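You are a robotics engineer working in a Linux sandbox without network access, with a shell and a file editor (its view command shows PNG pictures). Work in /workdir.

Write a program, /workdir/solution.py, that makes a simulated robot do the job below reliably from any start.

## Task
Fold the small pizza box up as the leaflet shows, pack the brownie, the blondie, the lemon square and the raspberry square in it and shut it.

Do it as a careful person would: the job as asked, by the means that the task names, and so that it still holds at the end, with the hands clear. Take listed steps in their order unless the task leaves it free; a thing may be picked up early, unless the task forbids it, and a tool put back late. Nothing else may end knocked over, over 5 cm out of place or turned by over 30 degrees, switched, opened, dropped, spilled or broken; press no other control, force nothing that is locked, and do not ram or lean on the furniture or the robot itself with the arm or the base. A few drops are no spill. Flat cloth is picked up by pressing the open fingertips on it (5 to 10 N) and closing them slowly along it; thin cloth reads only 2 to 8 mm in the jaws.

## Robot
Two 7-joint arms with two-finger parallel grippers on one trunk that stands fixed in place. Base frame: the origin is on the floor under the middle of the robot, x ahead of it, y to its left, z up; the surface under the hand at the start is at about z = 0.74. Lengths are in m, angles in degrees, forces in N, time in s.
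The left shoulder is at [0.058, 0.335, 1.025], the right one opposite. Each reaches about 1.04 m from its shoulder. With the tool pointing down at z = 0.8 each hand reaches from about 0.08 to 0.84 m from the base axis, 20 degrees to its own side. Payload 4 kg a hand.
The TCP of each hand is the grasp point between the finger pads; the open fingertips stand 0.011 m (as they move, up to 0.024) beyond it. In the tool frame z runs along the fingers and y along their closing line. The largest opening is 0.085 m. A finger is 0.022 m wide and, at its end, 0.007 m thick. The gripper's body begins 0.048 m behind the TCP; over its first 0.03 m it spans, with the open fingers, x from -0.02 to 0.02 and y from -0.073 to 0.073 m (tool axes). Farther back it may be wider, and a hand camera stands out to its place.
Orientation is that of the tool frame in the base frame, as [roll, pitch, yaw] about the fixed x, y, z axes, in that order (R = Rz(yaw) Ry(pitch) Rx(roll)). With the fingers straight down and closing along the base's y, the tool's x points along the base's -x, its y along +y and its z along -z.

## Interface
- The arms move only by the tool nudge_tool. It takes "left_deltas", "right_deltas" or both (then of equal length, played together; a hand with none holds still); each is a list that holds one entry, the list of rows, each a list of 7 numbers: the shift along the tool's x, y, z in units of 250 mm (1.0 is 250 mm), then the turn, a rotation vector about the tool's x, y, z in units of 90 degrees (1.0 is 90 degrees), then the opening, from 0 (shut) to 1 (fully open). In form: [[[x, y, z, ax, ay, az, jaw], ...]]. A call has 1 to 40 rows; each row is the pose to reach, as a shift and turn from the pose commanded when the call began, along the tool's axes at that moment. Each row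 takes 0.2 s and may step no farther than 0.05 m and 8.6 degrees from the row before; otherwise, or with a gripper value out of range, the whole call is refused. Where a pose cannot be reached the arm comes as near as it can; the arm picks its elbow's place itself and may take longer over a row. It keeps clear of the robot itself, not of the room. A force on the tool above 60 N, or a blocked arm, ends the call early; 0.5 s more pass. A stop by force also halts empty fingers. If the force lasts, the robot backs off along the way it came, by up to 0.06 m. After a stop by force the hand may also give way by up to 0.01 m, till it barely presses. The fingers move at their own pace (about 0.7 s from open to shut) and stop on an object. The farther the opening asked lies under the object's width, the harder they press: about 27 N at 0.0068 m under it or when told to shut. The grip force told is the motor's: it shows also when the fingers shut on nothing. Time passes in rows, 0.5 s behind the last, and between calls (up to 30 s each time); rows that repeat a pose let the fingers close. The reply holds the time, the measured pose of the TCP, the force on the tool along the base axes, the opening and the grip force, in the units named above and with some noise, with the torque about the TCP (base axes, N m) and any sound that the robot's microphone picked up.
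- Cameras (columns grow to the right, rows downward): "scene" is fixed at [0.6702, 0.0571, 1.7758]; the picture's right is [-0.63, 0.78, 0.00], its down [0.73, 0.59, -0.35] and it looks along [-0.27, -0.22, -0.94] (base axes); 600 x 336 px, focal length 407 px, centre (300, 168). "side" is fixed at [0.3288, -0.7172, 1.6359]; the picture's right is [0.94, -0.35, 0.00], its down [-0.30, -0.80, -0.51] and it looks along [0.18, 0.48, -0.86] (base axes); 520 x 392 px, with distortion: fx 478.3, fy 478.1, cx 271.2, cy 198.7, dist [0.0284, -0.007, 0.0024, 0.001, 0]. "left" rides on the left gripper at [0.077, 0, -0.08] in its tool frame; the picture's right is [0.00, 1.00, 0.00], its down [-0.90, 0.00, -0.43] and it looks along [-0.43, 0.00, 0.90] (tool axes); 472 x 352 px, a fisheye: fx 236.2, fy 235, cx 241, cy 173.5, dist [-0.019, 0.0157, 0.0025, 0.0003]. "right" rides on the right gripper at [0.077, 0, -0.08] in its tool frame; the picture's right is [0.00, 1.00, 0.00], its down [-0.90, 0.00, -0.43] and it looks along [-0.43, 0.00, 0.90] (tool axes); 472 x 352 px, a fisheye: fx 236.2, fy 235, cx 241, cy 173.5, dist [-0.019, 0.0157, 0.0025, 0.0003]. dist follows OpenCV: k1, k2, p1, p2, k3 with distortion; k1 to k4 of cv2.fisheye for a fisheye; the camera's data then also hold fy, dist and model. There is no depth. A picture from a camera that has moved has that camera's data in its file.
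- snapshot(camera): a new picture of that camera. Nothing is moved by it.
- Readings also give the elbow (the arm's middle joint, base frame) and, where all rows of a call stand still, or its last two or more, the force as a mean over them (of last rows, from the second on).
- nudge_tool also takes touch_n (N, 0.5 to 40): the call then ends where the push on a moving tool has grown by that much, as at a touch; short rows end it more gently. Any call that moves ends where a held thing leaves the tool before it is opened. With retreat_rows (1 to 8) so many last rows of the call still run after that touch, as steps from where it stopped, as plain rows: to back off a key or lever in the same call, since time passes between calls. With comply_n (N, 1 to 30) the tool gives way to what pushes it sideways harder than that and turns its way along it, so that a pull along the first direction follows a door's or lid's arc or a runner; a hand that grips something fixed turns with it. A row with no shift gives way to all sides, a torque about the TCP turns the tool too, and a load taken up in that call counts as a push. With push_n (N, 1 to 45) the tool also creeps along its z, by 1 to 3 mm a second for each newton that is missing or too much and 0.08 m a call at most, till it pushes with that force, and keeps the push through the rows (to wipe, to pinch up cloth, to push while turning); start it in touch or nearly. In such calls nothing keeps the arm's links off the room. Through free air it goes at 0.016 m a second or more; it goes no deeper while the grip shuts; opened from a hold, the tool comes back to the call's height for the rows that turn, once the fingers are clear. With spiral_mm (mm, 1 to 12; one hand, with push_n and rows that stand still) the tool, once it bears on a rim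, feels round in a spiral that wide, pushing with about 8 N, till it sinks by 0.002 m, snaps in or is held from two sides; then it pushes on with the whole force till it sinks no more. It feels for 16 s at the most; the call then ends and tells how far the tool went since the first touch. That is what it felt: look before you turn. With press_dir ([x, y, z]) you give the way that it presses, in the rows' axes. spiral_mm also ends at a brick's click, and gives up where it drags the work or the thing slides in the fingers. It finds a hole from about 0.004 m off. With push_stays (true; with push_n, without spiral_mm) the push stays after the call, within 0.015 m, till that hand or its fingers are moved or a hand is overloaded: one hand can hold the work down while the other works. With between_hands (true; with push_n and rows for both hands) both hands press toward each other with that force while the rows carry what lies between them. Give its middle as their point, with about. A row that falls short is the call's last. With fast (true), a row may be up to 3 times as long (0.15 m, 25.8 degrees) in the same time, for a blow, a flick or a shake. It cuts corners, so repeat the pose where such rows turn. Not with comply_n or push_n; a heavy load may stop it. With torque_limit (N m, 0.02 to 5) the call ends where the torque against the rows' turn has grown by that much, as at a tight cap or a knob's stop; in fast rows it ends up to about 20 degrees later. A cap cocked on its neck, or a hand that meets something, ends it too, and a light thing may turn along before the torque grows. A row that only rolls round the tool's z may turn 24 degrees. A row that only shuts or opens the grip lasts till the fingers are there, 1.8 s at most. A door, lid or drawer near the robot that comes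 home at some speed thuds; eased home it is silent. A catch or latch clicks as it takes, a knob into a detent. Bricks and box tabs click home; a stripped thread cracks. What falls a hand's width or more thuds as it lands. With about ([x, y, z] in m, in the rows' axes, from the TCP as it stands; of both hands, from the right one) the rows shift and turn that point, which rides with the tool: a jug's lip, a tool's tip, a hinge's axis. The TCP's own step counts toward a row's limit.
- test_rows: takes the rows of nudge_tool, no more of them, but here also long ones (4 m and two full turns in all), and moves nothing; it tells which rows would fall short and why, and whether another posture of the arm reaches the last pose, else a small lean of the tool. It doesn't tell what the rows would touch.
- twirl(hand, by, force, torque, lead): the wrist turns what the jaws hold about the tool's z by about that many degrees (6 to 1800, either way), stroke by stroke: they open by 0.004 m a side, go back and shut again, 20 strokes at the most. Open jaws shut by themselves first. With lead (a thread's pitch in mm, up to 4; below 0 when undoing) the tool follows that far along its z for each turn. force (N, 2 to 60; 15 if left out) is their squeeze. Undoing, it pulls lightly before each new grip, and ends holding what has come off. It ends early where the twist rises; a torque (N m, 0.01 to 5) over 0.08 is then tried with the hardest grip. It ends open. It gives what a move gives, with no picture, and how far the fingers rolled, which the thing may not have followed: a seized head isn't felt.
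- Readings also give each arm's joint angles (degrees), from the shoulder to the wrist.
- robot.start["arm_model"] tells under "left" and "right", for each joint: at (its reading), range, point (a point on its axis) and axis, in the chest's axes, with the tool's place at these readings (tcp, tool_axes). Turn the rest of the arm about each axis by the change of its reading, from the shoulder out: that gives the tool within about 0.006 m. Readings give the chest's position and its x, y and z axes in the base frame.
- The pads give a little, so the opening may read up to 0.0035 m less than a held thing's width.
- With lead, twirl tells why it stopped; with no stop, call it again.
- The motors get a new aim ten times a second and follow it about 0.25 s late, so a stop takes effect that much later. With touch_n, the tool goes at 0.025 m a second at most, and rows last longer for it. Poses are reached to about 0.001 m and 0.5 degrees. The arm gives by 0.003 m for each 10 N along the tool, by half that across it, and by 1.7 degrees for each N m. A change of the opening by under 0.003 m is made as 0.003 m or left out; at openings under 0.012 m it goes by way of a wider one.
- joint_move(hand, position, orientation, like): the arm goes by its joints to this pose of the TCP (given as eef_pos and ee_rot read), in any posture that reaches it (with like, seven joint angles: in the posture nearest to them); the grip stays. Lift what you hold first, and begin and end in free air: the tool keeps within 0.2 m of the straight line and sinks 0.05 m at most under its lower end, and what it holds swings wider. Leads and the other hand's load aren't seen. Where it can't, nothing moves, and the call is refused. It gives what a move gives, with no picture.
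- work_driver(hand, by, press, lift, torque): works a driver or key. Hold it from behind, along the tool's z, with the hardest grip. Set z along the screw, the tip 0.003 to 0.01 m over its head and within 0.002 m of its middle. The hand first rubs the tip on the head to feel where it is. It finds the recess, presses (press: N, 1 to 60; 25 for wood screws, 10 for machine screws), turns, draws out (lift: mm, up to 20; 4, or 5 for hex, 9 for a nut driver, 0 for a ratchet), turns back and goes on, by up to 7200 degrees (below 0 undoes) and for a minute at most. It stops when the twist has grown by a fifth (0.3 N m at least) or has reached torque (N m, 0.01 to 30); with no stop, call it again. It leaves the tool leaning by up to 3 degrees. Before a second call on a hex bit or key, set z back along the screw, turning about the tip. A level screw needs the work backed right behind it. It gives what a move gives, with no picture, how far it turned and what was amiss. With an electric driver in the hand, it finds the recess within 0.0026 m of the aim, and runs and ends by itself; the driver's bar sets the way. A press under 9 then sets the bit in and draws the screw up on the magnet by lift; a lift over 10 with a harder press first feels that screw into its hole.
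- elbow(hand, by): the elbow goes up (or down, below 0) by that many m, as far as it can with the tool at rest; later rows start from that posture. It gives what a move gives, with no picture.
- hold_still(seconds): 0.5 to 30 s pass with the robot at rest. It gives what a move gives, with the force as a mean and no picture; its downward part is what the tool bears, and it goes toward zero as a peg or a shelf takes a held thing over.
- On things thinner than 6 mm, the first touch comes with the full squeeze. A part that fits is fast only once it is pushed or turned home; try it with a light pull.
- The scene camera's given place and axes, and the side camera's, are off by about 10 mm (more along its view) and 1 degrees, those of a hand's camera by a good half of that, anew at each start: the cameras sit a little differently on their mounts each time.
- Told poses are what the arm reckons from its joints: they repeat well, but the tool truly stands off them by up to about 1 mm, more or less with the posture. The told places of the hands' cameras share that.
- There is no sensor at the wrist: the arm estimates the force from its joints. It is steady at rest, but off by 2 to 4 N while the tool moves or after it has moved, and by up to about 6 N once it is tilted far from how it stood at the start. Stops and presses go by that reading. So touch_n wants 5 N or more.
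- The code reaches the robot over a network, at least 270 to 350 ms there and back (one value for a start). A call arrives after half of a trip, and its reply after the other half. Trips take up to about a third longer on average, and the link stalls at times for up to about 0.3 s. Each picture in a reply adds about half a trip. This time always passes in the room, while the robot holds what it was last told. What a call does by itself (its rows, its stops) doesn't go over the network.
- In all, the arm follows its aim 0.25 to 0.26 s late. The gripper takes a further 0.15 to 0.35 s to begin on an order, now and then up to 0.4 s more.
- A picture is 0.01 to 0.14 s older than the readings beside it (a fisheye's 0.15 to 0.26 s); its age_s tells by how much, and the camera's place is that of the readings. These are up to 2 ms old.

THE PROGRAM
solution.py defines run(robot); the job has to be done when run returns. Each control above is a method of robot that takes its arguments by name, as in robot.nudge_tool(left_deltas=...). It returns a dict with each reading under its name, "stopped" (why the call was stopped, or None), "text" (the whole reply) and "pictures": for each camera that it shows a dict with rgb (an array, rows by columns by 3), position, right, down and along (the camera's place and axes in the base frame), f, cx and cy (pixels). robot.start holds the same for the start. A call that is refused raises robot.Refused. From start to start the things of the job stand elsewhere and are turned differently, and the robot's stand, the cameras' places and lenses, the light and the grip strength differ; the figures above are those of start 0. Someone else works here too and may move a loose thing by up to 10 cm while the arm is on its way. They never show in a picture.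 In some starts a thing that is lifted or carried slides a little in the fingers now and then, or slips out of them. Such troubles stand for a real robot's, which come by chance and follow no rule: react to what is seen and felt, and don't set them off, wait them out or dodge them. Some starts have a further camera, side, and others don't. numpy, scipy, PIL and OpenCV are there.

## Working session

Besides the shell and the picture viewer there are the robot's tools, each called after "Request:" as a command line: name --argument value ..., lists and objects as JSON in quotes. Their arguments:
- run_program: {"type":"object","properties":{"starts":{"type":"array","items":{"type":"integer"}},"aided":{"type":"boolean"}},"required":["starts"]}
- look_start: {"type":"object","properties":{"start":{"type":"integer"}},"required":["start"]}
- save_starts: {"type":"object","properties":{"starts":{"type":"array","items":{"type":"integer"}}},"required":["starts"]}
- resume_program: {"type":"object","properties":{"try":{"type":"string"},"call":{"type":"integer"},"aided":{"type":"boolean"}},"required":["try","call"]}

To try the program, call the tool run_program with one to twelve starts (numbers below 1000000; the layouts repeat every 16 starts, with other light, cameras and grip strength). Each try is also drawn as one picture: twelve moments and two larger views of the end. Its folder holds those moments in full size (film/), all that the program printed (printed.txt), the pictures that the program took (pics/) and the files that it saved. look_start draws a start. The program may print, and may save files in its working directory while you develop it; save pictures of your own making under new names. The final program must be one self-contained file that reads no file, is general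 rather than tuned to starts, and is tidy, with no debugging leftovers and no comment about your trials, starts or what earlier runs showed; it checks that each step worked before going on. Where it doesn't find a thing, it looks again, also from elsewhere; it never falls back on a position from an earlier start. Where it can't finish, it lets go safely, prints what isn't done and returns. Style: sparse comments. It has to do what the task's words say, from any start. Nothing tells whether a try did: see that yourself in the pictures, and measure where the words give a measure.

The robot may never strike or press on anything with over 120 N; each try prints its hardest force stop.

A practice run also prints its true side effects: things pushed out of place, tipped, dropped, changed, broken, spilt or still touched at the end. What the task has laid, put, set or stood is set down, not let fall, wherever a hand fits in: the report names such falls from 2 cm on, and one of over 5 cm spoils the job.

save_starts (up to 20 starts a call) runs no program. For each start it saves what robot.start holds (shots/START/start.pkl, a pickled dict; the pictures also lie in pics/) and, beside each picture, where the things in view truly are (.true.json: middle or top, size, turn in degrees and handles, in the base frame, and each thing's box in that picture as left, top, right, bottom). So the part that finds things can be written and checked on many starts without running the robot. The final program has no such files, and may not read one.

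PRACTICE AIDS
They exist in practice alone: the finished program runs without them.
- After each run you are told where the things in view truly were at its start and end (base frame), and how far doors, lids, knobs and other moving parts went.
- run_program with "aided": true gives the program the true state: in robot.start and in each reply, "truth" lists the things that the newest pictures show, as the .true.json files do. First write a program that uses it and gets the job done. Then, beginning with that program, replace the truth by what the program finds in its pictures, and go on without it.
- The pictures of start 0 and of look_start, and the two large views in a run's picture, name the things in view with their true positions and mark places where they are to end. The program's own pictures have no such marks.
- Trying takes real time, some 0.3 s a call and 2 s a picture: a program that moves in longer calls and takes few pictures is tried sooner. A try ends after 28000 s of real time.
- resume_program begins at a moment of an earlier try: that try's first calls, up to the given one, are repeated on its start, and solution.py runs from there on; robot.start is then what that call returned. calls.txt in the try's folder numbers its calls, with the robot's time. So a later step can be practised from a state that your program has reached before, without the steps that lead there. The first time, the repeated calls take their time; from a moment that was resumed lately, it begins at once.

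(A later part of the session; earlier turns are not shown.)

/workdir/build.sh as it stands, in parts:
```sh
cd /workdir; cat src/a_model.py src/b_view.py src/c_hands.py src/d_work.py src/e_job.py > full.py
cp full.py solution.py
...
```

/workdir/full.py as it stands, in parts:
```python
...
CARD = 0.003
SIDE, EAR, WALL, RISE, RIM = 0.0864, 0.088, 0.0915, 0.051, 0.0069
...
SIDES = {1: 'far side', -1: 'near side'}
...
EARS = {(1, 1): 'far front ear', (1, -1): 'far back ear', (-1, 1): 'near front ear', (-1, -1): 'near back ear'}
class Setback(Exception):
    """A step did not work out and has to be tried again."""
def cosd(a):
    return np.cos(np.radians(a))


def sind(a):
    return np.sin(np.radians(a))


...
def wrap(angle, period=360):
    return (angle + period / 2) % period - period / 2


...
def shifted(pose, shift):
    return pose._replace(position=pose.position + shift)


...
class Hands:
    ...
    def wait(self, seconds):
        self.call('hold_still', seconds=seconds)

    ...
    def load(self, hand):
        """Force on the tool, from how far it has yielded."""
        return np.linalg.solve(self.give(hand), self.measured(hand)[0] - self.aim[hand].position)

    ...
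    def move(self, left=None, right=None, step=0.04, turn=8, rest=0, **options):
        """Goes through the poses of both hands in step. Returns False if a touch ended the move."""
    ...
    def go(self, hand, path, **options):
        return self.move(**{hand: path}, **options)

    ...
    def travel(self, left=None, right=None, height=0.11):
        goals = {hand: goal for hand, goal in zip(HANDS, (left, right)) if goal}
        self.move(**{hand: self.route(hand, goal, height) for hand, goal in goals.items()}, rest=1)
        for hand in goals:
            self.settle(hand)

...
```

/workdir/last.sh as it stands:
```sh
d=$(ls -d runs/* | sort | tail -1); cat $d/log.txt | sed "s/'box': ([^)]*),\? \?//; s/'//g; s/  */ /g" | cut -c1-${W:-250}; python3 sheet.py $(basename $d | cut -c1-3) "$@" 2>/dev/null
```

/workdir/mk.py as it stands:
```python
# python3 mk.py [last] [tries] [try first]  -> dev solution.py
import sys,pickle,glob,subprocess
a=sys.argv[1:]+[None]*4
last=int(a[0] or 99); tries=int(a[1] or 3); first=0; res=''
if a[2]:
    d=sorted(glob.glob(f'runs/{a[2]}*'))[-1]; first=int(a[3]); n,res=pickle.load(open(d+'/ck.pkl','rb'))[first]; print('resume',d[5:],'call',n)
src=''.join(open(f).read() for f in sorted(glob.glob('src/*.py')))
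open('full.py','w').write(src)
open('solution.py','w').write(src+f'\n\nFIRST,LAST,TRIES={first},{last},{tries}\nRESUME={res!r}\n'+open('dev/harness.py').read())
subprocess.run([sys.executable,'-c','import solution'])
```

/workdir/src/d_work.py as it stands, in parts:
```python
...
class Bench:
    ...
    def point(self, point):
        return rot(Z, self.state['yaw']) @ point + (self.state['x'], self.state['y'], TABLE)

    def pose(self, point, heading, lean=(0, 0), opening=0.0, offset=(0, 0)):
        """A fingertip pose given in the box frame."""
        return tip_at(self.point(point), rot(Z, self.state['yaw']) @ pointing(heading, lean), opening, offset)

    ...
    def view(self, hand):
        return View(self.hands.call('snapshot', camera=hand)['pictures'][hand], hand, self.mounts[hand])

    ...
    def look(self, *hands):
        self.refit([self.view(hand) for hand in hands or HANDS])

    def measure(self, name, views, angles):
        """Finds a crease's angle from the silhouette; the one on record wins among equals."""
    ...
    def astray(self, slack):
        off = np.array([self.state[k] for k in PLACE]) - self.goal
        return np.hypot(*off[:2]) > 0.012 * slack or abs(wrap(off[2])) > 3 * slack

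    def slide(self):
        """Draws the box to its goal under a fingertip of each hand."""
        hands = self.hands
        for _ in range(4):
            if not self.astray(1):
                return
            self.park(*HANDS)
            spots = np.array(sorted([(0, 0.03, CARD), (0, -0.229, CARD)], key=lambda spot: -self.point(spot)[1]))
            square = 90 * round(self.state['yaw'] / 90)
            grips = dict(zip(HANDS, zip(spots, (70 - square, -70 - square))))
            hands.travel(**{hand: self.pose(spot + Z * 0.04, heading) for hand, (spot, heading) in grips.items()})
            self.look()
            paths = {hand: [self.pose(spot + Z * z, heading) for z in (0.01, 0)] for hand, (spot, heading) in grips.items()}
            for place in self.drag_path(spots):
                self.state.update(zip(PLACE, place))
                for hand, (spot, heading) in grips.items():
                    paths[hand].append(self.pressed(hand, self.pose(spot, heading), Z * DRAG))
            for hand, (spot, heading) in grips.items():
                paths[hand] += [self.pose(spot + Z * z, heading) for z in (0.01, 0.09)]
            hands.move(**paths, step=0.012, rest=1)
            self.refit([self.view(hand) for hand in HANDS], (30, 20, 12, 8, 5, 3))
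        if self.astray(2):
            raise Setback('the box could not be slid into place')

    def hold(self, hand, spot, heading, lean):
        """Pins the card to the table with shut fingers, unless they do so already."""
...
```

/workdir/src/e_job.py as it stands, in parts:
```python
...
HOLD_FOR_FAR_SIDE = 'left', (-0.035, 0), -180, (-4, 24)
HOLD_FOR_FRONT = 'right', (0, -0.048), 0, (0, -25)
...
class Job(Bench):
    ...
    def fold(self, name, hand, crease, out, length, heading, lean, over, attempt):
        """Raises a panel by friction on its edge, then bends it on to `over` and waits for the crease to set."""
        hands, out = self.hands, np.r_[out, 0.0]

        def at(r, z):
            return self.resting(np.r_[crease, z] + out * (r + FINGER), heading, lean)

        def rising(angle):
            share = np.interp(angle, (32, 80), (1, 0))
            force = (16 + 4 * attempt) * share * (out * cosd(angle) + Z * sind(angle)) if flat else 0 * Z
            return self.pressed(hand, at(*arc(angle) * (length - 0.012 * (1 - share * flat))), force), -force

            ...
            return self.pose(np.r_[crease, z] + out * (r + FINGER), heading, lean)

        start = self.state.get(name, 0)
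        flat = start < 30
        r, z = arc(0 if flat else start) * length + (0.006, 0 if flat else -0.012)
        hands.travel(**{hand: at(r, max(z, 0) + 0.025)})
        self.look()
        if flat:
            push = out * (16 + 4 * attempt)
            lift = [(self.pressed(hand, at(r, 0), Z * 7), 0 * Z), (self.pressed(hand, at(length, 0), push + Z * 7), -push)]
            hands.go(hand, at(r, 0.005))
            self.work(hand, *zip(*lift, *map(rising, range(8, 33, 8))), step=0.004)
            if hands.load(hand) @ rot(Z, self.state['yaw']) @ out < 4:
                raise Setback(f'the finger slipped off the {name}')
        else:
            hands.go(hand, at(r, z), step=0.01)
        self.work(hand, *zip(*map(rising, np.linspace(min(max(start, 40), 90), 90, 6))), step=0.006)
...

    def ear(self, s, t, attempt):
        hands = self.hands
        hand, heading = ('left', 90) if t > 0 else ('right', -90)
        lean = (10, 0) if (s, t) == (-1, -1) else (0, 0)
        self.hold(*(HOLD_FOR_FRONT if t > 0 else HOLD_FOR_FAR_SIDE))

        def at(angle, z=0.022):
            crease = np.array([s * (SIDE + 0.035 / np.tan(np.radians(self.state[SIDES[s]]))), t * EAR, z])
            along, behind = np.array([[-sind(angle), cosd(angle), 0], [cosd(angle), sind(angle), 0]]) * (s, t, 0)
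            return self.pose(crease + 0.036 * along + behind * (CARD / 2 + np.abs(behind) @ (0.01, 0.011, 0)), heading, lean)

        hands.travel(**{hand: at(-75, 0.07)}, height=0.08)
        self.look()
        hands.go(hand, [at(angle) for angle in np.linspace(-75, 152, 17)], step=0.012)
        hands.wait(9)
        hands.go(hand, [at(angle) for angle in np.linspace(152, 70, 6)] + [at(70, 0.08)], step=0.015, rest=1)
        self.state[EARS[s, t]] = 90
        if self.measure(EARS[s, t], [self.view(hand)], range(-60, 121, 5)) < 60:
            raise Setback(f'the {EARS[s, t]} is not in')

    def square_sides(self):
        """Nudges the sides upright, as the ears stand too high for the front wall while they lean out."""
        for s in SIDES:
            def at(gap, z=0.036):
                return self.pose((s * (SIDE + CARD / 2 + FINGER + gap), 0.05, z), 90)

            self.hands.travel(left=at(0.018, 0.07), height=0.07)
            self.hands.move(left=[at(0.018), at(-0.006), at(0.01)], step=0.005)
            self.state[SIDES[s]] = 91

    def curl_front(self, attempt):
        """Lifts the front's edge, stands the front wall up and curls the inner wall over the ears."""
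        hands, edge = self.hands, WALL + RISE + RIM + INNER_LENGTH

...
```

```bash
cd /workdir; python3 -c "
import pickle,zlib,base64
d=pickle.loads(zlib.decompress(base64.b64decode(pickle.load(open('runs/035_start0/ck.pkl','rb'))[2][1])))
print(d['goal'],d['mounts'])"; sed -n 20,26p runs/035_start0/calls.txt | cut -c1-200
```

```text
[ 0.45 -0.19  0.  ] {'left': array([-0.00179785, -0.00159452, -0.00414355,  0.19510142,  0.14382707,
        0.20552033]), 'right': array([ 0.00324465, -0.00145723, -0.00796683,  0.14575147,  0.62866705,
        0.44467488])}
20 68.1 s nudge_tool
21 68.4 s snapshot
22 68.9 s snapshot
23 75.8 s nudge_tool
24 76.1 s snapshot
25 76.5 s snapshot
26 79.8 s nudge_tool
```

View /workdir/runs/035_start0/film.png

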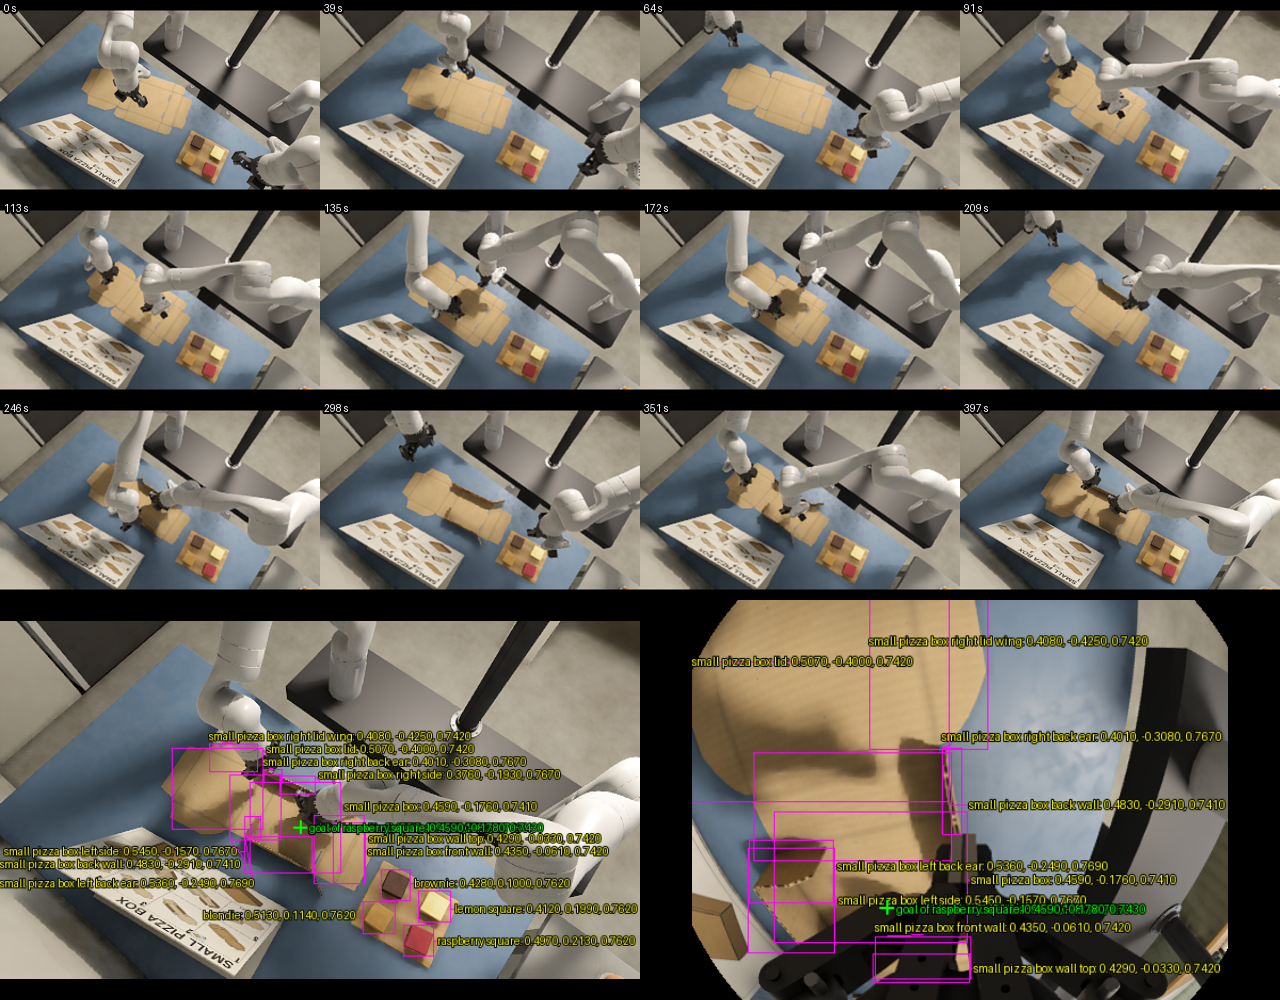

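```bash
cd /workdir && python3 - <<'EOF'
import re
p='src/e_job.py'; s=open(p).read()
s=s.replace("force = (16 + 4 * attempt) * share *","force = grip * share *")
s=s.replace("hands, out = self.hands, np.r_[out, 0.0]\n","hands, out, grip = self.hands, np.r_[out, 0.0], 20 + 3 * attempt\n")
s=s.replace("push = out * (16 + 4 * attempt)","push = out * grip")
a=s.index("    def ear(self"); b=s.index("    def square_sides")
s=s[:a]+'''    def ear(self, s, t, attempt):
        """An ear digs into the flat wall under it if its side leans in, so the side is eased out and the push kept low."""
        hands = self.hands
        hand, heading = ('left', 90) if t > 0 else ('right', -90)
        self.hold(*(HOLD_FOR_FRONT if t > 0 else HOLD_FOR_FAR_SIDE))

        def finger(point):
            cramped = max(0, 0.32 - self.point(point)[0]) if hand == 'right' else 0
            return self.pose(point, heading, (185 * cramped, 0))

        def at(angle, z=0.015):
            along, behind = np.array([[-sind(angle), cosd(angle), 0], [cosd(angle), sind(angle), 0]]) * (s, t, 0)
            return finger((s * SIDE, t * EAR, z) + along * np.interp(angle, (45, 120), (0.049, 0.036))
                          + behind * (CARD / 2 + np.abs(behind) @ (0.01, 0.011, 0)))

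        if self.state[SIDES[s]] > 85:
            inside = [finger((s * (SIDE - gap), t * 0.064, z)) for gap, z in [(0.032, 0.07), (0.032, 0.036), (0, 0.036)]]
            hands.travel(**{hand: inside[0]}, height=0.07)
            hands.go(hand, inside[1:] + inside[1::-1], step=0.012)
            self.state[SIDES[s]] = 83
        hands.travel(**{hand: at(-70, 0.07)}, height=0.07)
        self.look()
        hands.go(hand, [at(-70), at(-45)], step=0.012)
        if not hands.go(hand, [at(angle) for angle in range(-30, 61, 15)], step=0.012, touch_n=12):
            raise Setback(f'the {EARS[s, t]} jammed')
        hands.go(hand, [at(angle, 0.015 + (angle - 60) / 13000) for angle in np.linspace(75, 152, 7)], step=0.012)
        hands.wait(9)
        hands.go(hand, [at(angle, 0.022) for angle in np.linspace(152, 70, 6)] + [at(70, 0.08)], step=0.015, rest=1)
        self.state[EARS[s, t]] = 90
        if self.measure(EARS[s, t], [self.view(hand)], range(-60, 121, 5)) < 60:
            raise Setback(f'the {EARS[s, t]} is not in')

'''+s[b:]
open(p,'w').write(s)
p='src/d_work.py'; s=open(p).read()
old=s[s.index("            for hand, (spot, heading) in grips.items():\n                paths[hand] += "):s.index("            hands.move(**paths, step=0.012, rest=1)")]
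new='''            for hand, (spot, heading) in grips.items():
                path = paths[hand]
                way = path[-1].position - path[-8].position
                length = np.linalg.norm(way) + 1e-4
                lag = way / length * min(0.8 * length + 0.005, 0.025)
                path += [shifted(path[-1], lag)] + [shifted(self.pose(spot + Z * z, heading), lag) for z in (0.01, 0.09)]
'''
s=s.replace(old,new).replace("abs(wrap(off[2])) > 3 * slack","abs(wrap(off[2])) > 3.5 * slack")
open(p,'w').write(s)
EOF
python3 dev/dry.py .40 -.16 .404 -.208 18; python3 mk.py 12 2 035 5
```

```text
find the box 11; slide it into place 15; near side 42; far side 49; far back ear 30; near back ear 30; near front ear 41; far front ear 24; front wall 116; far wing 45; near wing 30; flap 33; back wall 42; cake 1 29; cake 2 28; cake 3 27; cake 4 27; shut the lid 70; 
total 693.8000000000111 195
('find the box', 'j7 left', 'travel<ready', 481) 4 (-180, -9)
('find the box', 'j7 right', 'travel<ready', 481) 4 (-180, 9)
('near side', 'gap', 'fold<side', 754) 0.005 
('near side', 'gap', 'fold<side', 756) 0.005 
('far side', 'gap', 'travel<park', 481) 0.008 
('far side', 'gap', 'fold<side', 754) 0.0 
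('far side', 'gap', 'fold<side', 756) 0.0 
('front wall', 'close left', 'travel<lock_front', 481) -0.0 [ 0.38  -0.024  0.862]
('front wall', 'close left', 'lock_front<front', 855) 0.001 [ 0.38  -0.026  0.84 ]
('front wall', 'close left', 'lock_front<front', 856) 0.023 [ 0.38  -0.058  0.808]
('front wall', 'gap', 'travel<lock_front', 481) 0.0 
('front wall', 'gap', 'lock_front<front', 866) 0.008 
('front wall', 'gap', 'lock_front<front', 868) 0.008 
('front wall', 'gap', 'lock_front<front', 871) 0.01 
('far wing', 'gap', 'fold<wing', 754) 0.0 
('far wing', 'gap', 'fold<wing', 756) 0.0 
('near wing', 'close right', 'travel<fold', 481) 0.02 [ 0.262 -0.393  0.791]
('near wing', 'close right', 'fold<wing', 745) 0.016 [ 0.262 -0.393  0.771]
('near wing', 'close right', 'fold<wing', 746) 0.014 [ 0.261 -0.394  0.762]
('near wing', 'gap', 'fold<wing', 754) 0.0 
('near wing', 'gap', 'fold<wing', 756) 0.0 
resume 035_start0 call 108
```

Request:
resume_program --try "035_start0" --call 108 --aided true

```text
start 0: the program ran to its end; ended at 544 s after 100 calls; force stops 0; side effects: bake box front is still touched; bake box inner is still touched; bake box left dust is still touched; picture: runs/036_start0/film.png
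truly, at the start (base frame, m): small pizza box middle [0.404, -0.208, 0.741], turned -162.0 degrees; brownie middle [0.428, 0.1, 0.762], turned 12.0 degrees; small pizza box inside top [0.404, -0.209, 0.743], turned -162.0 degrees; blondie middle [0.513, 0.114, 0.762], turned 5.0 degrees; lemon square middle [0.412, 0.199, 0.762], turned 7.0 degrees; raspberry square middle [0.497, 0.213, 0.762], turned 14.0 degrees; small pizza box left side middle [0.51, -0.172, 0.741], turned to 0.0 degrees (shut 90.0, open 0.0); small pizza box left back ear middle [0.547, -0.283, 0.741], turned to 0.0 degrees (shut 90.0, open 0.0); small pizza box back wall middle [0.441, -0.319, 0.741], turned to -0.0 degrees (shut 90.0, open 0.0); small pizza box left front ear middle [0.473, -0.061, 0.741], turned to -0.0 degrees (shut 90.0, open 0.0); small pizza box front wall middle [0.367, -0.096, 0.741], turned to -0.0 degrees (shut 90.0, open 0.0); pizza box leaflet middle [0.76, -0.247, 0.873], turned -80.0 degrees; small pizza box left lid wing middle [0.574, -0.396, 0.741], turned to 0.0 degrees (shut 90.0, open 0.0); small pizza box wall top middle [0.358, -0.069, 0.741], turned to -0.0 degrees (shut 90.0, open 0.0); small pizza box right side middle [0.297, -0.243, 0.741], turned to 0.0 degrees (shut 90.0, open 0.0); small pizza box lid middle [0.476, -0.425, 0.741], turned to 0.0 degrees (shut 90.0, open 0.0)
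truly, at the end (base frame, m): small pizza box middle [0.341, 0.206, 0.925], turned 40.0 degrees; brownie middle [0.449, 0.123, 0.762], turned 12.0 degrees; small pizza box inside top [0.34, 0.207, 0.927], turned 40.0 degrees; blondie middle [0.513, 0.114, 0.762], turned 5.0 degrees; lemon square middle [0.412, 0.199, 0.762], turned 7.0 degrees; raspberry square middle [0.497, 0.213, 0.762], turned 14.0 degrees; small pizza box wall top middle [0.38, 0.124, 0.973], turned to 65.6 degrees (shut 90.0, open 0.0); small pizza box inner wall middle [0.386, 0.133, 0.952], turned to 114.3 degrees (shut 90.0, open 0.0); small pizza box front wall middle [0.391, 0.129, 0.949], turned to 90.2 degrees (shut 90.0, open 0.0); small pizza box right front ear middle [0.429, 0.164, 0.972], turned to 89.7 degrees (shut 90.0, open 0.0); small pizza box left front ear middle [0.35, 0.098, 0.924], turned to 89.7 degrees (shut 90.0, open 0.0); small pizza box right side middle [0.393, 0.249, 0.985], turned to 91.5 degrees (shut 90.0, open 0.0); small pizza box left side middle [0.273, 0.149, 0.913], turned to 91.5 degrees (shut 90.0, open 0.0); small pizza box right back ear middle [0.317, 0.301, 0.972], turned to 89.4 degrees (shut 90.0, open 0.0); small pizza box left back ear middle [0.237, 0.234, 0.924], turned to 90.6 degrees (shut 90.0, open 0.0); small pizza box back wall middle [0.269, 0.297, 0.92], turned to -12.5 degrees (shut 90.0, open 0.0)
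truly, parts that move: small pizza box left side turns from 90 (shut) to 0 (open) degrees: 0 at the start, 0 to 158.8 on the way, 91.5 at the end; small pizza box left back ear turns from 90 (shut) to 0 (open) degrees: 0 at the start, -71.9 to 153.8 on the way, 90.6 at the end; small pizza box back wall turns from 90 (shut) to 0 (open) degrees: -0 at the start, -12.5 to 15 on the way, -12.5 at the end; small pizza box left front ear turns from 90 (shut) to 0 (open) degrees: -0 at the start, -71.9 to 149.7 on the way, 89.7 at the end; small pizza box front wall turns from 90 (shut) to 0 (open) degrees: -0 at the start, -0 to 90.5 on the way, 90.2 at the end; small pizza box left lid wing turns from 90 (shut) to 0 (open) degrees: 0 at the start, 0 to 0.1 on the way, 0 at the end; small pizza box wall top turns from 90 (shut) to 0 (open) degrees: -0 at the start, -0 to 88.1 on the way, 65.6 at the end; small pizza box right side turns from 90 (shut) to 0 (open) degrees: 0 at the start, 0 to 159.2 on the way, 91.5 at the end
front wall: the tabs did not click
front wall: the box is not where it was
front wall: the box is not where it was
Not done: front wall, far wing, near wing, flap, back wall
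```

```bash
cd /workdir && cat > lg.sh <<'EOF'
# sh lg.sh [run-prefix] [grep -v pattern]
for d in $(ls -d runs/${1:-$(ls runs | tail -1 | cut -c1-3)}*); do echo "# $d"; grep -v "${2:-^$}" $d/log.txt | sed 's/  */ /g' | cut -c1-${W:-200}; done
EOF
sh lg.sh
```

```text
# runs/036_start0
=== 5 near back ear (attempt 0) call 108 t=270
[110] 275s ear L[-2,1,28] ns=83
 fit p1 err -0.2 0.5 -0.5 sh0.95 
[114] 281s ear L[-2,1,28] 
[115] 285s ear L[-3,1,28] nbe=57 ns=92
[116] 288s ear L[-2,1,28] nbe=151 ns=85
[117] 298s ear L[-2,1,27] 
[118] 300s ear L[-2,1,28] nbe=90
 fit p2 err -0.1 -0.7 -0.5 sh0.98 
 MEASURE near back ear 89 true 90
=== 6 near front ear (attempt 0) call 119 t=300
[120] 307s travel<park y=-0.186 yaw=1
 fit p4 err -0.3 -2.2 0.5 sh0.99 
[125] 317s hold<ear R[0,0,24] 
[127] 323s ear R[-1,-2,26] yaw=2 ns=83
 fit p6 err -0.2 -2.3 -0.3 sh0.95 
[131] 328s ear R[-1,-2,26] 
[132] 333s ear R[-1,-2,26] nfe=59 ns=92
[133] 335s ear R[-1,-2,26] nfe=153 ns=86
[134] 345s ear R[-1,-2,26] 
[135] 348s ear R[-1,-2,26] nfe=90
 fit p7 err -0.4 0.4 -0.3 sh1.00 
 MEASURE near front ear 90 true 90
=== 7 far front ear (attempt 0) call 136 t=348
[138] 354s ear R[0,-2,26] yaw=1 fs=82
 fit p9 err -0.5 -1.1 0.2 sh0.95 
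[142] 360s ear R[0,-2,26] 
[143] 364s ear R[0,-2,26] ffe=59 fs=92
[144] 366s ear R[0,-2,26] ffe=150 fs=86
[145] 376s ear R[0,-2,26] 
[146] 379s ear R[0,-2,26] ffe=88
 fit p10 err -0.8 -0.2 0.4 sh1.00 
 MEASURE far front ear 90 true 88
=== 8 front wall (attempt 0) call 147 t=379
[149] 386s square_sides<front R[-1,-2,27] x=0.433 yaw=2 fs=92
[151] 393s square_sides<front R[0,0,28] x=0.436 yaw=1 ns=92
[153] 402s travel<curl_front R[0,0,28] brow=[0.449, 0.123, 0.762]/12.0
 fit p12 err 0.0 -0.5 0.2 sh0.93 
[156] 404s curl_front<front R[0,0,28] 
[157] 412s curl_front<front L[-2,10,5] R[0,-3,27] iw=16 wt=35
[158] 414s curl_front<front R[0,0,28] iw=4 wt=15
[159] 423s curl_front<front R[-1,-2,28] iw=14 wt=42 fw=90 ffe=90
[160] 426s curl_front<front L[-1,-1,6] R[-1,-2,28] iw=65 wt=70
[161] 435s curl_front<front L[1,0,6] R[-1,-2,27] wt=74 fw=86
[162] 438s curl_front<front R[-1,-2,28] iw=35 wt=42 fw=49
 fit p14 err 0.2 -0.8 0.0 sh0.92 wt=18/42 iw=61/35
[166] 444s lock_front<front R[-1,-2,27] 
[167] 447s lock_front<front L[-2,8,0] R[-1,-2,27] gl=0.0853/2.5 fw=90
[168] 449s lock_front<front L[2,5,3] R[-1,-6,26] gl=0.0528/0.7 y=-0.190
[169] 452s lock_front<front R[-1,-6,26] gl=0.0455/0.7 wt=59 iw=46
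[170] 454s lock_front<front R[-1,-6,26] wt=71 iw=54
[171] 456s lock_front<front L[-2,2,6] R[-1,-5,26] gl=0.0319/1.7 wt=82 iw=62
[172] 458s lock_front<front gl=0.0229/2.4 wt=88 iw=72 fw=88
 !! stopped in row 4 (left hand): the held thing left the tool; the commanded pose is now the measured one
[173] 459s lock_front<front L[-3,2,6] R[0,-6,31] gl=0.0203/13.6 iw=75
[174] 461s lock_front<front L[-1,-4,7] R[0,-5,31] gl=0.0177/19.9 wt=80 iw=88
[175] 463s lock_front<front L[0,-4,9] R[0,-5,30] gl=0.0171/19.6 
[176] 465s lock_front<front R[0,-5,30] gl=0.0159/13.1 wt=76 iw=94
[177] 469s travel<lock_front gl=0.0151/11.4 iw=96
[178] 473s lock_front<front R[-1,0,33] gl=0.0151/11.2 
[179] 475s lock_front<front R[-1,0,33] gl=0.0151/26.4 
[180] 476s lock_front<front R[-1,0,33] gl=0.0148/13.9 wt=74
[181] 480s lock_front<front R[0,-2,38] gl=0.0148/13.2 
[182] 483s lock_front<front R[0,-2,38] gl=0.0145/26.8 iw=99
[183] 484s lock_front<front R[0,-1,38] gl=0.0145/13.7 
[184] 488s lock_front<front R[0,-1,43] gl=0.0139/12.9 
[185] 491s lock_front<front R[0,-1,43] gl=0.0139/27.1 
[186] 493s lock_front<front R[0,-1,43] gl=0.0139/11.6 
[187] 495s lock_front<front gl=0.0136/10.6 wt=72 iw=102
[188] 499s travel<park gl=0.0133/9.5 y=-0.192 yaw=0 iw=104
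[189] 501s lock_front<front gl=0.0304/0.6 y=-0.186 iw=84 wt=69
[190] 505s travel<lock_front gl=0.0096/27.0 x=0.524 y=-0.102 yaw=90 tilt=24 iw=110 fw=90 bw=15
 SETBACK the tabs did not click
[191] 507s withdraw<regroup gl=0.0093/27.1 
[192] 509s travel<withdraw gl=0.0093/26.5 yaw=91 bw=7
[193] 514s travel<park gl=0.0113/26.6 x=0.345 y=0.209 yaw=-142 tilt=25 bw=-7
[194] 517s travel<regroup gl=0.0116/27.1 iw=112
[196] 521s travel<regroup gl=0.0116/26.6 
[198] 524s travel<park gl=0.0116/26.1 gr=0.0000/21.7 
 refit FAILED
 fit p16 err -40.0 136.0 -178.0 sh0.29 fw=50/90 wt=18/68 iw=61/112
[199] 526s withdraw<regroup gl=0.0116/26.8 yaw=-143
[200] 528s travel<withdraw gl=0.0113/27.3 y=0.207 yaw=-141 bw=-11
[201] 529s travel<park gl=0.0116/26.6 x=0.342 yaw=-142 wt=66
[202] 533s travel<regroup gl=0.0116/27.0 iw=114
[204] 537s travel<regroup gl=0.0116/26.6 
[206] 540s travel<park gl=0.0116/27.1 gr=0.0000/19.9 
 refit FAILED
 fit p18 err -42.0 127.0 -174.0 sh0.27 fw=50/90 wt=18/66 iw=61/114
[207] 542s withdraw gl=0.0116/27.0 
[208] 544s travel<withdraw gl=0.0113/26.9 yaw=-140 bw=-12
END yaw=-140 tilt=25 bw=-12 nbe=89 ns=92 fbe=91 fs=92 lid=-0 nw=0 fw=90 nfe=90 wt=66 ffe=90 iw=114 fw=0 flap=0 t=544 cpu=3
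```

```bash
cd /workdir; for r in 018 020 022; do echo "# $r"; grep -A1 -E "lift|curl|pinch" runs/${r}_start0/log.txt | sed "s/'box': ([^)]*),\? \?//; s/'//g; s/  */ /g" | grep -v '^--' | paste - - | sed -E 's/\| l \[[^]]*\]//; s/(l|r)(b|f)e: [-0-9.]*,?//g; s/(l|r)lw: [-0-9.]*,?//g; s/  */ /g' | cut -c1-190 | tail -22; done | tail -50; cat runs/025_start0/log.txt | sed "s/'box': ([^)]*),\? \?//; s/'//g; s/  */ /g" | cut -c1-200 | head -40
```

```text
[25] pinch 50 t=290.7 e[-0.2 0.8 0.7] F[1.8 3. 2.9] w0.0545 g0.8 	 {fw: 89.2, iw: 40.6, ls: 77.9, rs: 78.5, wt: 13.3}
[26] pinch 75 t=293.3 e[0.2 0.5 0.7] F[0.4 2.5 1.8] w0.0484 g0.0 	 {fw: 91.7, iw: 54.9, ls: 77.9, rs: 78.4, wt: 20.4}
[27] pinch 100 t=296.2 e[0.2 0.3 5.5] F[-0.2 3.8 11.2] w0.0461 g2.6 	 {fw: 91.3, iw: 75.1, ls: 79.0, rs: 79.1, wt: 17.9}
[28] pinch 120 t=298.5 e[0.3 0.2 9.7] F[-2.7 7.9 16. ] w0.042 g5.5 	 {fw: 90.9, iw: 92.3, ls: 80.6, rs: 80.7, wt: 14.3}
[29] pinch 140 t=300.3 e[ 0.2 -1.1 12.1] F[-2.2 5.3 18.7] w0.0368 g13.5 	 {fw: 90.6, iw: 103.0, ls: 82.1, rs: 82.1, wt: 17.4}
[30] pinch 155 t=301.9 e[ 0.2 -2.5 14.2] F[-3.6 3.7 22.8] w0.0325 g21.9 	 {fw: 89.3, iw: 109.5, ls: 83.2, rs: 83.2, wt: 20.3}
[31] pinch 168 t=303.5 e[ 0.3 -4.5 13.2] F[-2.3 -0.6 19.7] w0.0287 g22.7 	 {fw: 89.4, iw: 113.8, ls: 84.3, rs: 84.3, wt: 24.9}
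[32] pinch 180 t=305.1 e[ 0.2 -6.1 10.6] F[-0.1 -2.9 13.4] w0.0244 g21.3 	 {fw: 89.5, iw: 117.1, ls: 85.6, rs: 85.6, wt: 32.2}
# 020
[4] lift t=67.2 e[-9.1 -0.4 -1.3] F[-10.5 -0.5 -0.6] w0.0 g15.5 	 { rs: 25.3}
[15] lift t=114.3 | r [ 0.5398 -0.2011 0.7884] e[ 6.9 -1.1 1.8] F[10.8 -2.8 -1. ] w0.0 g21.5 	 { ls: 28.6, rs: 81.2}
[51] lift t=250.3 e[1.1 6.4 3.6] F[-3.2 10.8 10.3] w0.0 g15.2 	 {iw: 43.0, ls: 84.4, rs: 84.8, wt: 10.7}
[53] curl 0 8 t=253.7 e[-0.4 11.9 1.3] F[-1.2 18.9 8.1] w0.0 g15.1 	 {iw: 26.4, ls: 84.4, rs: 84.8, wt: 1.4}
[54] curl 6 25 t=255.3 e[1.6 2.1 0.9] F[1.2 5.5 1.4] w0.0 g15.3 	 {fw: 2.5, iw: 46.5, ls: 84.4, rs: 84.8, wt: 12.6}
[55] curl 15 42 t=257.1 e[ 0.8 1.2 -0.1] F[0.9 3.8 1.8] w0.0 g15.5 	 {fw: 16.8, iw: 47.0, ls: 84.4, rs: 84.8, wt: 13.2}
[56] curl 35 52 t=259.3 e[ 0.4 -0.5 0.5] F[1.6 2.1 2. ] w0.0 g14.8 	 {fw: 43.9, iw: 40.8, ls: 84.4, rs: 84.8, wt: 10.7}
[57] curl 60 55 t=261.5 e[-0.6 -0. -0.3] F[0. 3.8 1.4] w0.0 g15.2 	 {fw: 68.7, iw: 36.9, ls: 84.4, rs: 84.8, wt: 8.8}
[58] curl 90 55 t=263.9 e[-0.5 0.4 0.3] F[0. 3.6 2.7] w0.0 g15.6 	 {fw: 90.6, iw: 42.2, ls: 84.4, rs: 84.8, wt: 12.0}
[59] curl 93 80 t=265.5 e[ 0.5 -0.2 1.3] F[-0.7 2.1 3.8] w0.0 g15.1 	 {fw: 90.7, iw: 63.4, ls: 84.4, rs: 84.8, wt: 18.3}
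[60] curl 93 100 t=266.9 e[ 0.3 -0.5 1.9] F[0.2 2.3 4.9] w0.0 g15.5 	 {fw: 90.7, iw: 85.5, ls: 84.4, rs: 84.8, wt: 18.2}
[61] curl 93 115 t=268.1 e[ 0.1 -1.7 3. ] F[ 0.5 -0.4 4.3] w0.0 g15.7 	 {fw: 90.7, iw: 100.9, ls: 84.4, rs: 84.8, wt: 17.8}
[62] curl 93 130 t=269.3 e[ 0. -3.1 3.2] F[ 0.1 -1.3 5.7] w0.0 g15.6 	 {fw: 89.6, iw: 116.6, ls: 84.4, rs: 84.8, wt: 17.8}
[71] pinch 50 t=290.6 e[0. 0.2 0.8] F[0.3 4.4 1.6] w0.0545 g0.4 	 {fw: 90.6, iw: 70.1, ls: 84.5, rs: 84.6, wt: 7.2}
[72] pinch 75 t=293.2 e[-0.8 0.6 -0.3] F[ 2.2 4.3 -2.9] w0.0499 g1.4 	 {fw: 90.5, iw: 71.6, ls: 84.5, rs: 84.5, wt: 7.2}
[73] pinch 100 t=295.6 e[-0.8 1.4 1.9] F[-1.3 6.9 4.4] w0.0447 g2.4 	 {fw: 90.5, iw: 89.8, ls: 84.4, rs: 84.5, wt: 9.7}
[74] pinch 120 t=297.4 e[0.4 1.3 4.3] F[0.1 7.9 4.5] w0.0403 g2.3 	 {fw: 90.9, iw: 103.4, ls: 84.3, rs: 84.4, wt: 11.6}
[75] pinch 140 t=299.2 e[0.9 1.5 5.9] F[-1.6 7.6 7.7] w0.0325 g4.4 	 {fw: 90.5, iw: 119.6, ls: 85.0, rs: 85.0, wt: 13.6}
[76] pinch 155 t=301.3 e[0.9 0.3 8.1] F[-1.1 5.5 11.4] w0.0267 g10.1 	 {fw: 90.5, iw: 125.3, ls: 85.7, rs: 85.7, wt: 17.5}
[77] pinch 168 t=303.5 e[ 1.2 -0.5 8.9] F[-1. 5.8 14.5] w0.0209 g19.0 	 {fw: 90.4, iw: 126.0, ls: 86.5, rs: 86.5, wt: 28.7}
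[78] pinch 180 t=305.1 e[ 1. -2.3 7.8] F[0. 4.3 9.2] w0.0168 g16.5 	 {fw: 90.4, iw: 124.6, ls: 86.9, rs: 86.9, wt: 39.2}
# 022
[7] lift t=260.9 e[0.9 7.1 2.9] F[-1.1 12.3 10.5] w0.0 g14.9 	 {iw: 40.0, ls: 91.1, rs: 91.9, wt: 12.1}
[9] curl 0 16 t=264.5 e[-0.1 12. 2.2] F[-2.2 19.2 10.3] w0.0 g15.5 	 {iw: 30.7, ls: 91.1, rs: 91.9, wt: 2.6}
[10] curl 6 28 t=266.1 e[0.5 3.1 0.2] F[0.5 5.7 1.6] w0.0 g15.8 	 {fw: 2.4, iw: 45.2, ls: 91.1, rs: 91.9, wt: 13.5}
[11] curl 15 42 t=267.7 e[ 0.2 1.6 -0.1] F[ 1.7 4.4 -0.3] w0.0 g15.2 	 {fw: 16.2, iw: 46.1, ls: 91.1, rs: 91.9, wt: 13.7}
[12] curl 35 52 t=269.9 e[-0.4 -0.2 0.2] F[1.2 1.8 1.3] w0.0 g15.7 	 {fw: 42.7, iw: 40.4, ls: 91.0, rs: 91.9, wt: 11.6}
[13] curl 60 55 t=272.1 e[-0.6 -0.3 -0.2] F[2.1 2.5 0.8] w0.0 g15.0 	 {fw: 68.7, iw: 35.6, ls: 90.5, rs: 91.9, wt: 9.4}
[14] curl 90 55 t=274.6 e[-0.6 1. -0.1] F[-0.8 3.2 2.9] w0.0 g15.4 	 {fw: 90.5, iw: 40.8, ls: 90.5, rs: 91.9, wt: 12.7}
[15] curl 93 80 t=276.2 e[-0.8 -0.2 1.5] F[0.9 3.9 1.7] w0.0 g15.7 	 {fw: 90.5, iw: 56.1, ls: 90.5, rs: 91.9, wt: 24.6}
[16] curl 93 100 t=277.6 e[-0.7 -0.9 2.7] F[-1.1 1.6 6. ] w0.0 g15.3 	 {fw: 90.5, iw: 69.1, ls: 90.5, rs: 91.9, wt: 32.5}
[17] curl 93 115 t=278.8 e[-0.5 -2. 3.3] F[-0.8 1.2 6.9] w0.0 g15.3 	 {fw: 90.5, iw: 84.3, ls: 90.5, rs: 91.9, wt: 34.6}
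[18] curl 93 130 t=280.0 e[-0.4 -2.6 2.9] F[ 0.7 -0.6 2.8] w0.0 g15.4 	 {fw: 85.1, iw: 103.5, ls: 90.5, rs: 91.9, wt: 33.6}
[27] pinch 50 t=301.4 e[0.4 0.3 0.4] F[-1.2 2.9 1.8] w0.0545 g0.4 	 {fw: 89.8, iw: 61.1, ls: 90.3, rs: 91.8, wt: 16.8}
[28] pinch 75 t=304.0 e[ 0.2 0.1 -0.4] F[ 2.3 3.2 -0.3] w0.0508 g1.0 	 {fw: 89.9, iw: 61.9, ls: 90.3, rs: 91.8, wt: 16.9}
[29] pinch 100 t=306.4 e[0.2 0.4 1.3] F[-0.5 3.5 5.1] w0.0455 g2.1 	 {fw: 90.5, iw: 78.4, ls: 90.3, rs: 91.8, wt: 21.6}
[30] pinch 120 t=308.2 e[0.9 0.3 2.8] F[0.4 3.3 4.8] w0.0412 g2.0 	 {fw: 90.5, iw: 91.3, ls: 90.2, rs: 91.8, wt: 25.2}
[31] pinch 140 t=310.0 e[1.2 1. 3.9] F[-0.6 5.8 5.5] w0.0325 g3.0 	 {fw: 90.5, iw: 106.4, ls: 90.2, rs: 91.8, wt: 29.3}
[32] pinch 155 t=312.6 e[0. 0. 0.] F[0.5 3.4 1.5] w0.0249 g2.2 STOP	 > stopped in row 4 (left hand): the held thing left the tool; the commanded pose is now the measured one
[33] pinch 168 t=314.2 e[ 1.5 -0.6 0.7] F[1.7 0.3 2.7] w0.0183 g8.2 	 {fw: 90.5, iw: 131.9, ls: 90.3, rs: 91.8, wt: 31.2}
[34] pinch 180 t=316.3 e[ 0.8 -1.3 1.8] F[ 1.4 -1. 2.7] w0.0136 g13.9 	 {fw: 90.6, iw: 127.3, ls: 90.5, rs: 91.8, wt: 44.2}
[ 0.432 -0.199 0.74 ] 1.0
[2] loosen t=339.8 | l [ 0.4389 -0.1106 0.7766] e[ 0. -0.1 -0.2] F[0. 0.4 0.3] w0.0119 g4.1 | r [ 0.3496 -0.113 0.8397] e[ 0.2 -0.2 0.3] F[ 0.5 -1. -1.6] w0.0 g21.9 
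 {fw: 90.5, iw: 122.3, wt: 53.3}
[3] over t=340.8 | l [ 0.4388 -0.1107 0.7767] e[-0.1 -0.2 -0.1] F[-0.3 0. 0.9] w0.0119 g3.4 | r [ 0.3703 -0.1134 0.8388] e[0. 0. 0.] F[ 0.1 -0.4 0. ] w0.0 g21.7 
 q [ 35 68 -17 49 -1 82 -44] [ 36 26 0 118 2 34 -126]
[4] press 0.052 t=343.2 | l [ 0.439 -0.1097 0.7756] e[ 0.1 0.8 -1.2] F[-0.1 0.7 0.1] w0.0113 g2.7 | r [ 0.3706 -0.1129 0.8212] e[1. 0.2 5. ] F[ 0.1 -0.4 8.6] w0.0 g17.4 
 {fw: 90.5, iw: 121.0, wt: 55.6}
[5] press 0.047 t=344.8 | l [ 0.4387 -0.1098 0.7761] e[-0.2 0.7 -0.7] F[-0.9 1.5 -0.2] w0.0107 g2.0 | r [ 0.371 -0.1128 0.8197] e[1.4 0.3 8.5] F[-0.4 -2.7 17.7] w0.0 g16.7 
 {fw: 89.9, iw: 109.5, wt: 68.2}
[6] press 0.042 t=346.4 | l [ 0.4387 -0.1097 0.7761] e[-0.2 0.8 -0.7] F[-0.3 1.8 0. ] w0.0113 g2.6 | r [ 0.3711 -0.1128 0.8194] e[ 1.5 0.3 13.2] F[-2.4 -4. 29.6] w0.0 g17.1 
 {fw: 89.8, iw: 108.0, wt: 69.8}
[7] press 0.038 t=348.0 | l [ 0.4386 -0.1099 0.7763] e[-0.3 0.6 -0.5] F[ 0. 1.9 -0.2] w0.0113 g2.6 | r [ 0.3712 -0.1126 0.8194] e[ 1.6 0.5 17.2] F[-4.1 -5.2 38.6] w0.0 g16.8 
 {fw: 89.8, iw: 107.8, wt: 69.9}
[8] jaw 0.009 t=350.2 | l [ 0.4387 -0.1097 0.7764] e[-0.2 0.8 -0.4] F[ 1.3 1.9 -0.1] w0.0113 g7.0 | r [ 0.3712 -0.1124 0.8194] e[ 1.6 0.7 17.2] F[-4.2 -4.8 38.5] w0.0 g17.0 
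 {fw: 89.8, iw: 107.9, wt: 69.9}
[9] jaw 0 t=352.6 | l [ 0.4389 -0.1091 0.7762] e[ 0. 1.4 -0.6] F[2. 3.4 0.5] w0.0096 g27.0 | r [ 0.3714 -0.1127 0.8193] e[ 1.8 0.4 17.1] F[-4.3 -4.8 39.3] w0.0 g17.1 
 {fw: 90.0, iw: 110.1, wt: 70.0}
[10] jaw 0.01 t=354.4 | l [ 0.4385 -0.1096 0.7765] e[-0.4 0.9 -0.3] F[ 0.5 1.3 -1.1] w0.0107 g1.6 | r [ 0.3713 -0.1131 0.8176] e[ 1.7 -0. 15.4] F[-5.1 -3.9 35.6] w0.0 g16.7 
 > heard: click, click
 {fw: 89.5, iw: 91.7, wt: 88.8}
[11] jaw 0 t=356.7 | l [ 0.4385 -0.1089 0.7764] e[-0.4 1.6 -0.4] F[-0.6 1.4 0.1] w0.0096 g27.2 | r [ 0.3715 -0.1131 0.8176] e[ 1.9 -0. 15.4] F[-4.6 -3.1 34.5] w0.0 g16.8 
 {fw: 89.5, iw: 91.6, wt: 88.9}
[12] jaw 0.01 t=358.5 | l [ 0.4389 -0.1094 0.7765] e[ 0. 1.1 -0.3] F[ 1.6 0.1 -3.6] w0.0107 g0.9 | r [ 0.3715 -0.1129 0.8175] e[ 1.9 0.2 15.3] F[-4.2 -3.4 34.5] w0.0 g16.5 
 {fw: 89.5, iw: 90.6, wt: 89.9}
[13] jaw 0 t=360.7 | l [ 0.4389 -0.1088 0.7765] e[ 0. 1.7 -0.3] F[ 1.8 3.1 -1.5] w0.0096 g26.9 | r [ 0.3715 -0.1129 0.8175] e[ 1.9 0.2 15.3] F[-3.5 -3.3 34.6] w0.0 g17.4 
 {fw: 89.5, iw: 90.6, wt: 90.0}
[16] unpress t=363.4 | l [ 0.4385 -0.1107 0.7767] e[-0.4 -0.2 -0.1] F[ 0.4 -1. -1.8] w0.0096 g26.5 | r [ 0.3699 -0.1134 0.8444] e[ 0.3 -0.3 0.2] F[ 0.2 -2.2 -1.2] w0.0 g21.8 
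 {fw: 89.5, iw: 90.6, wt: 89.9}
[17] open t=365.6 | l [ 0.4385 -0.1107 0.7768] e[-0.4 -0.2 0. ] F[ 1.8 -0.2 -3.3] w0.0403 g0.0 | r [ 0.3699 -0.1133 0.8442] e[ 0.3 -0.2 -0. ] F[ 0.2 -2.2 -1.2] w0.0 g21.4 
 {fw: 89.5, iw: 90.8, wt: 88.4}
```

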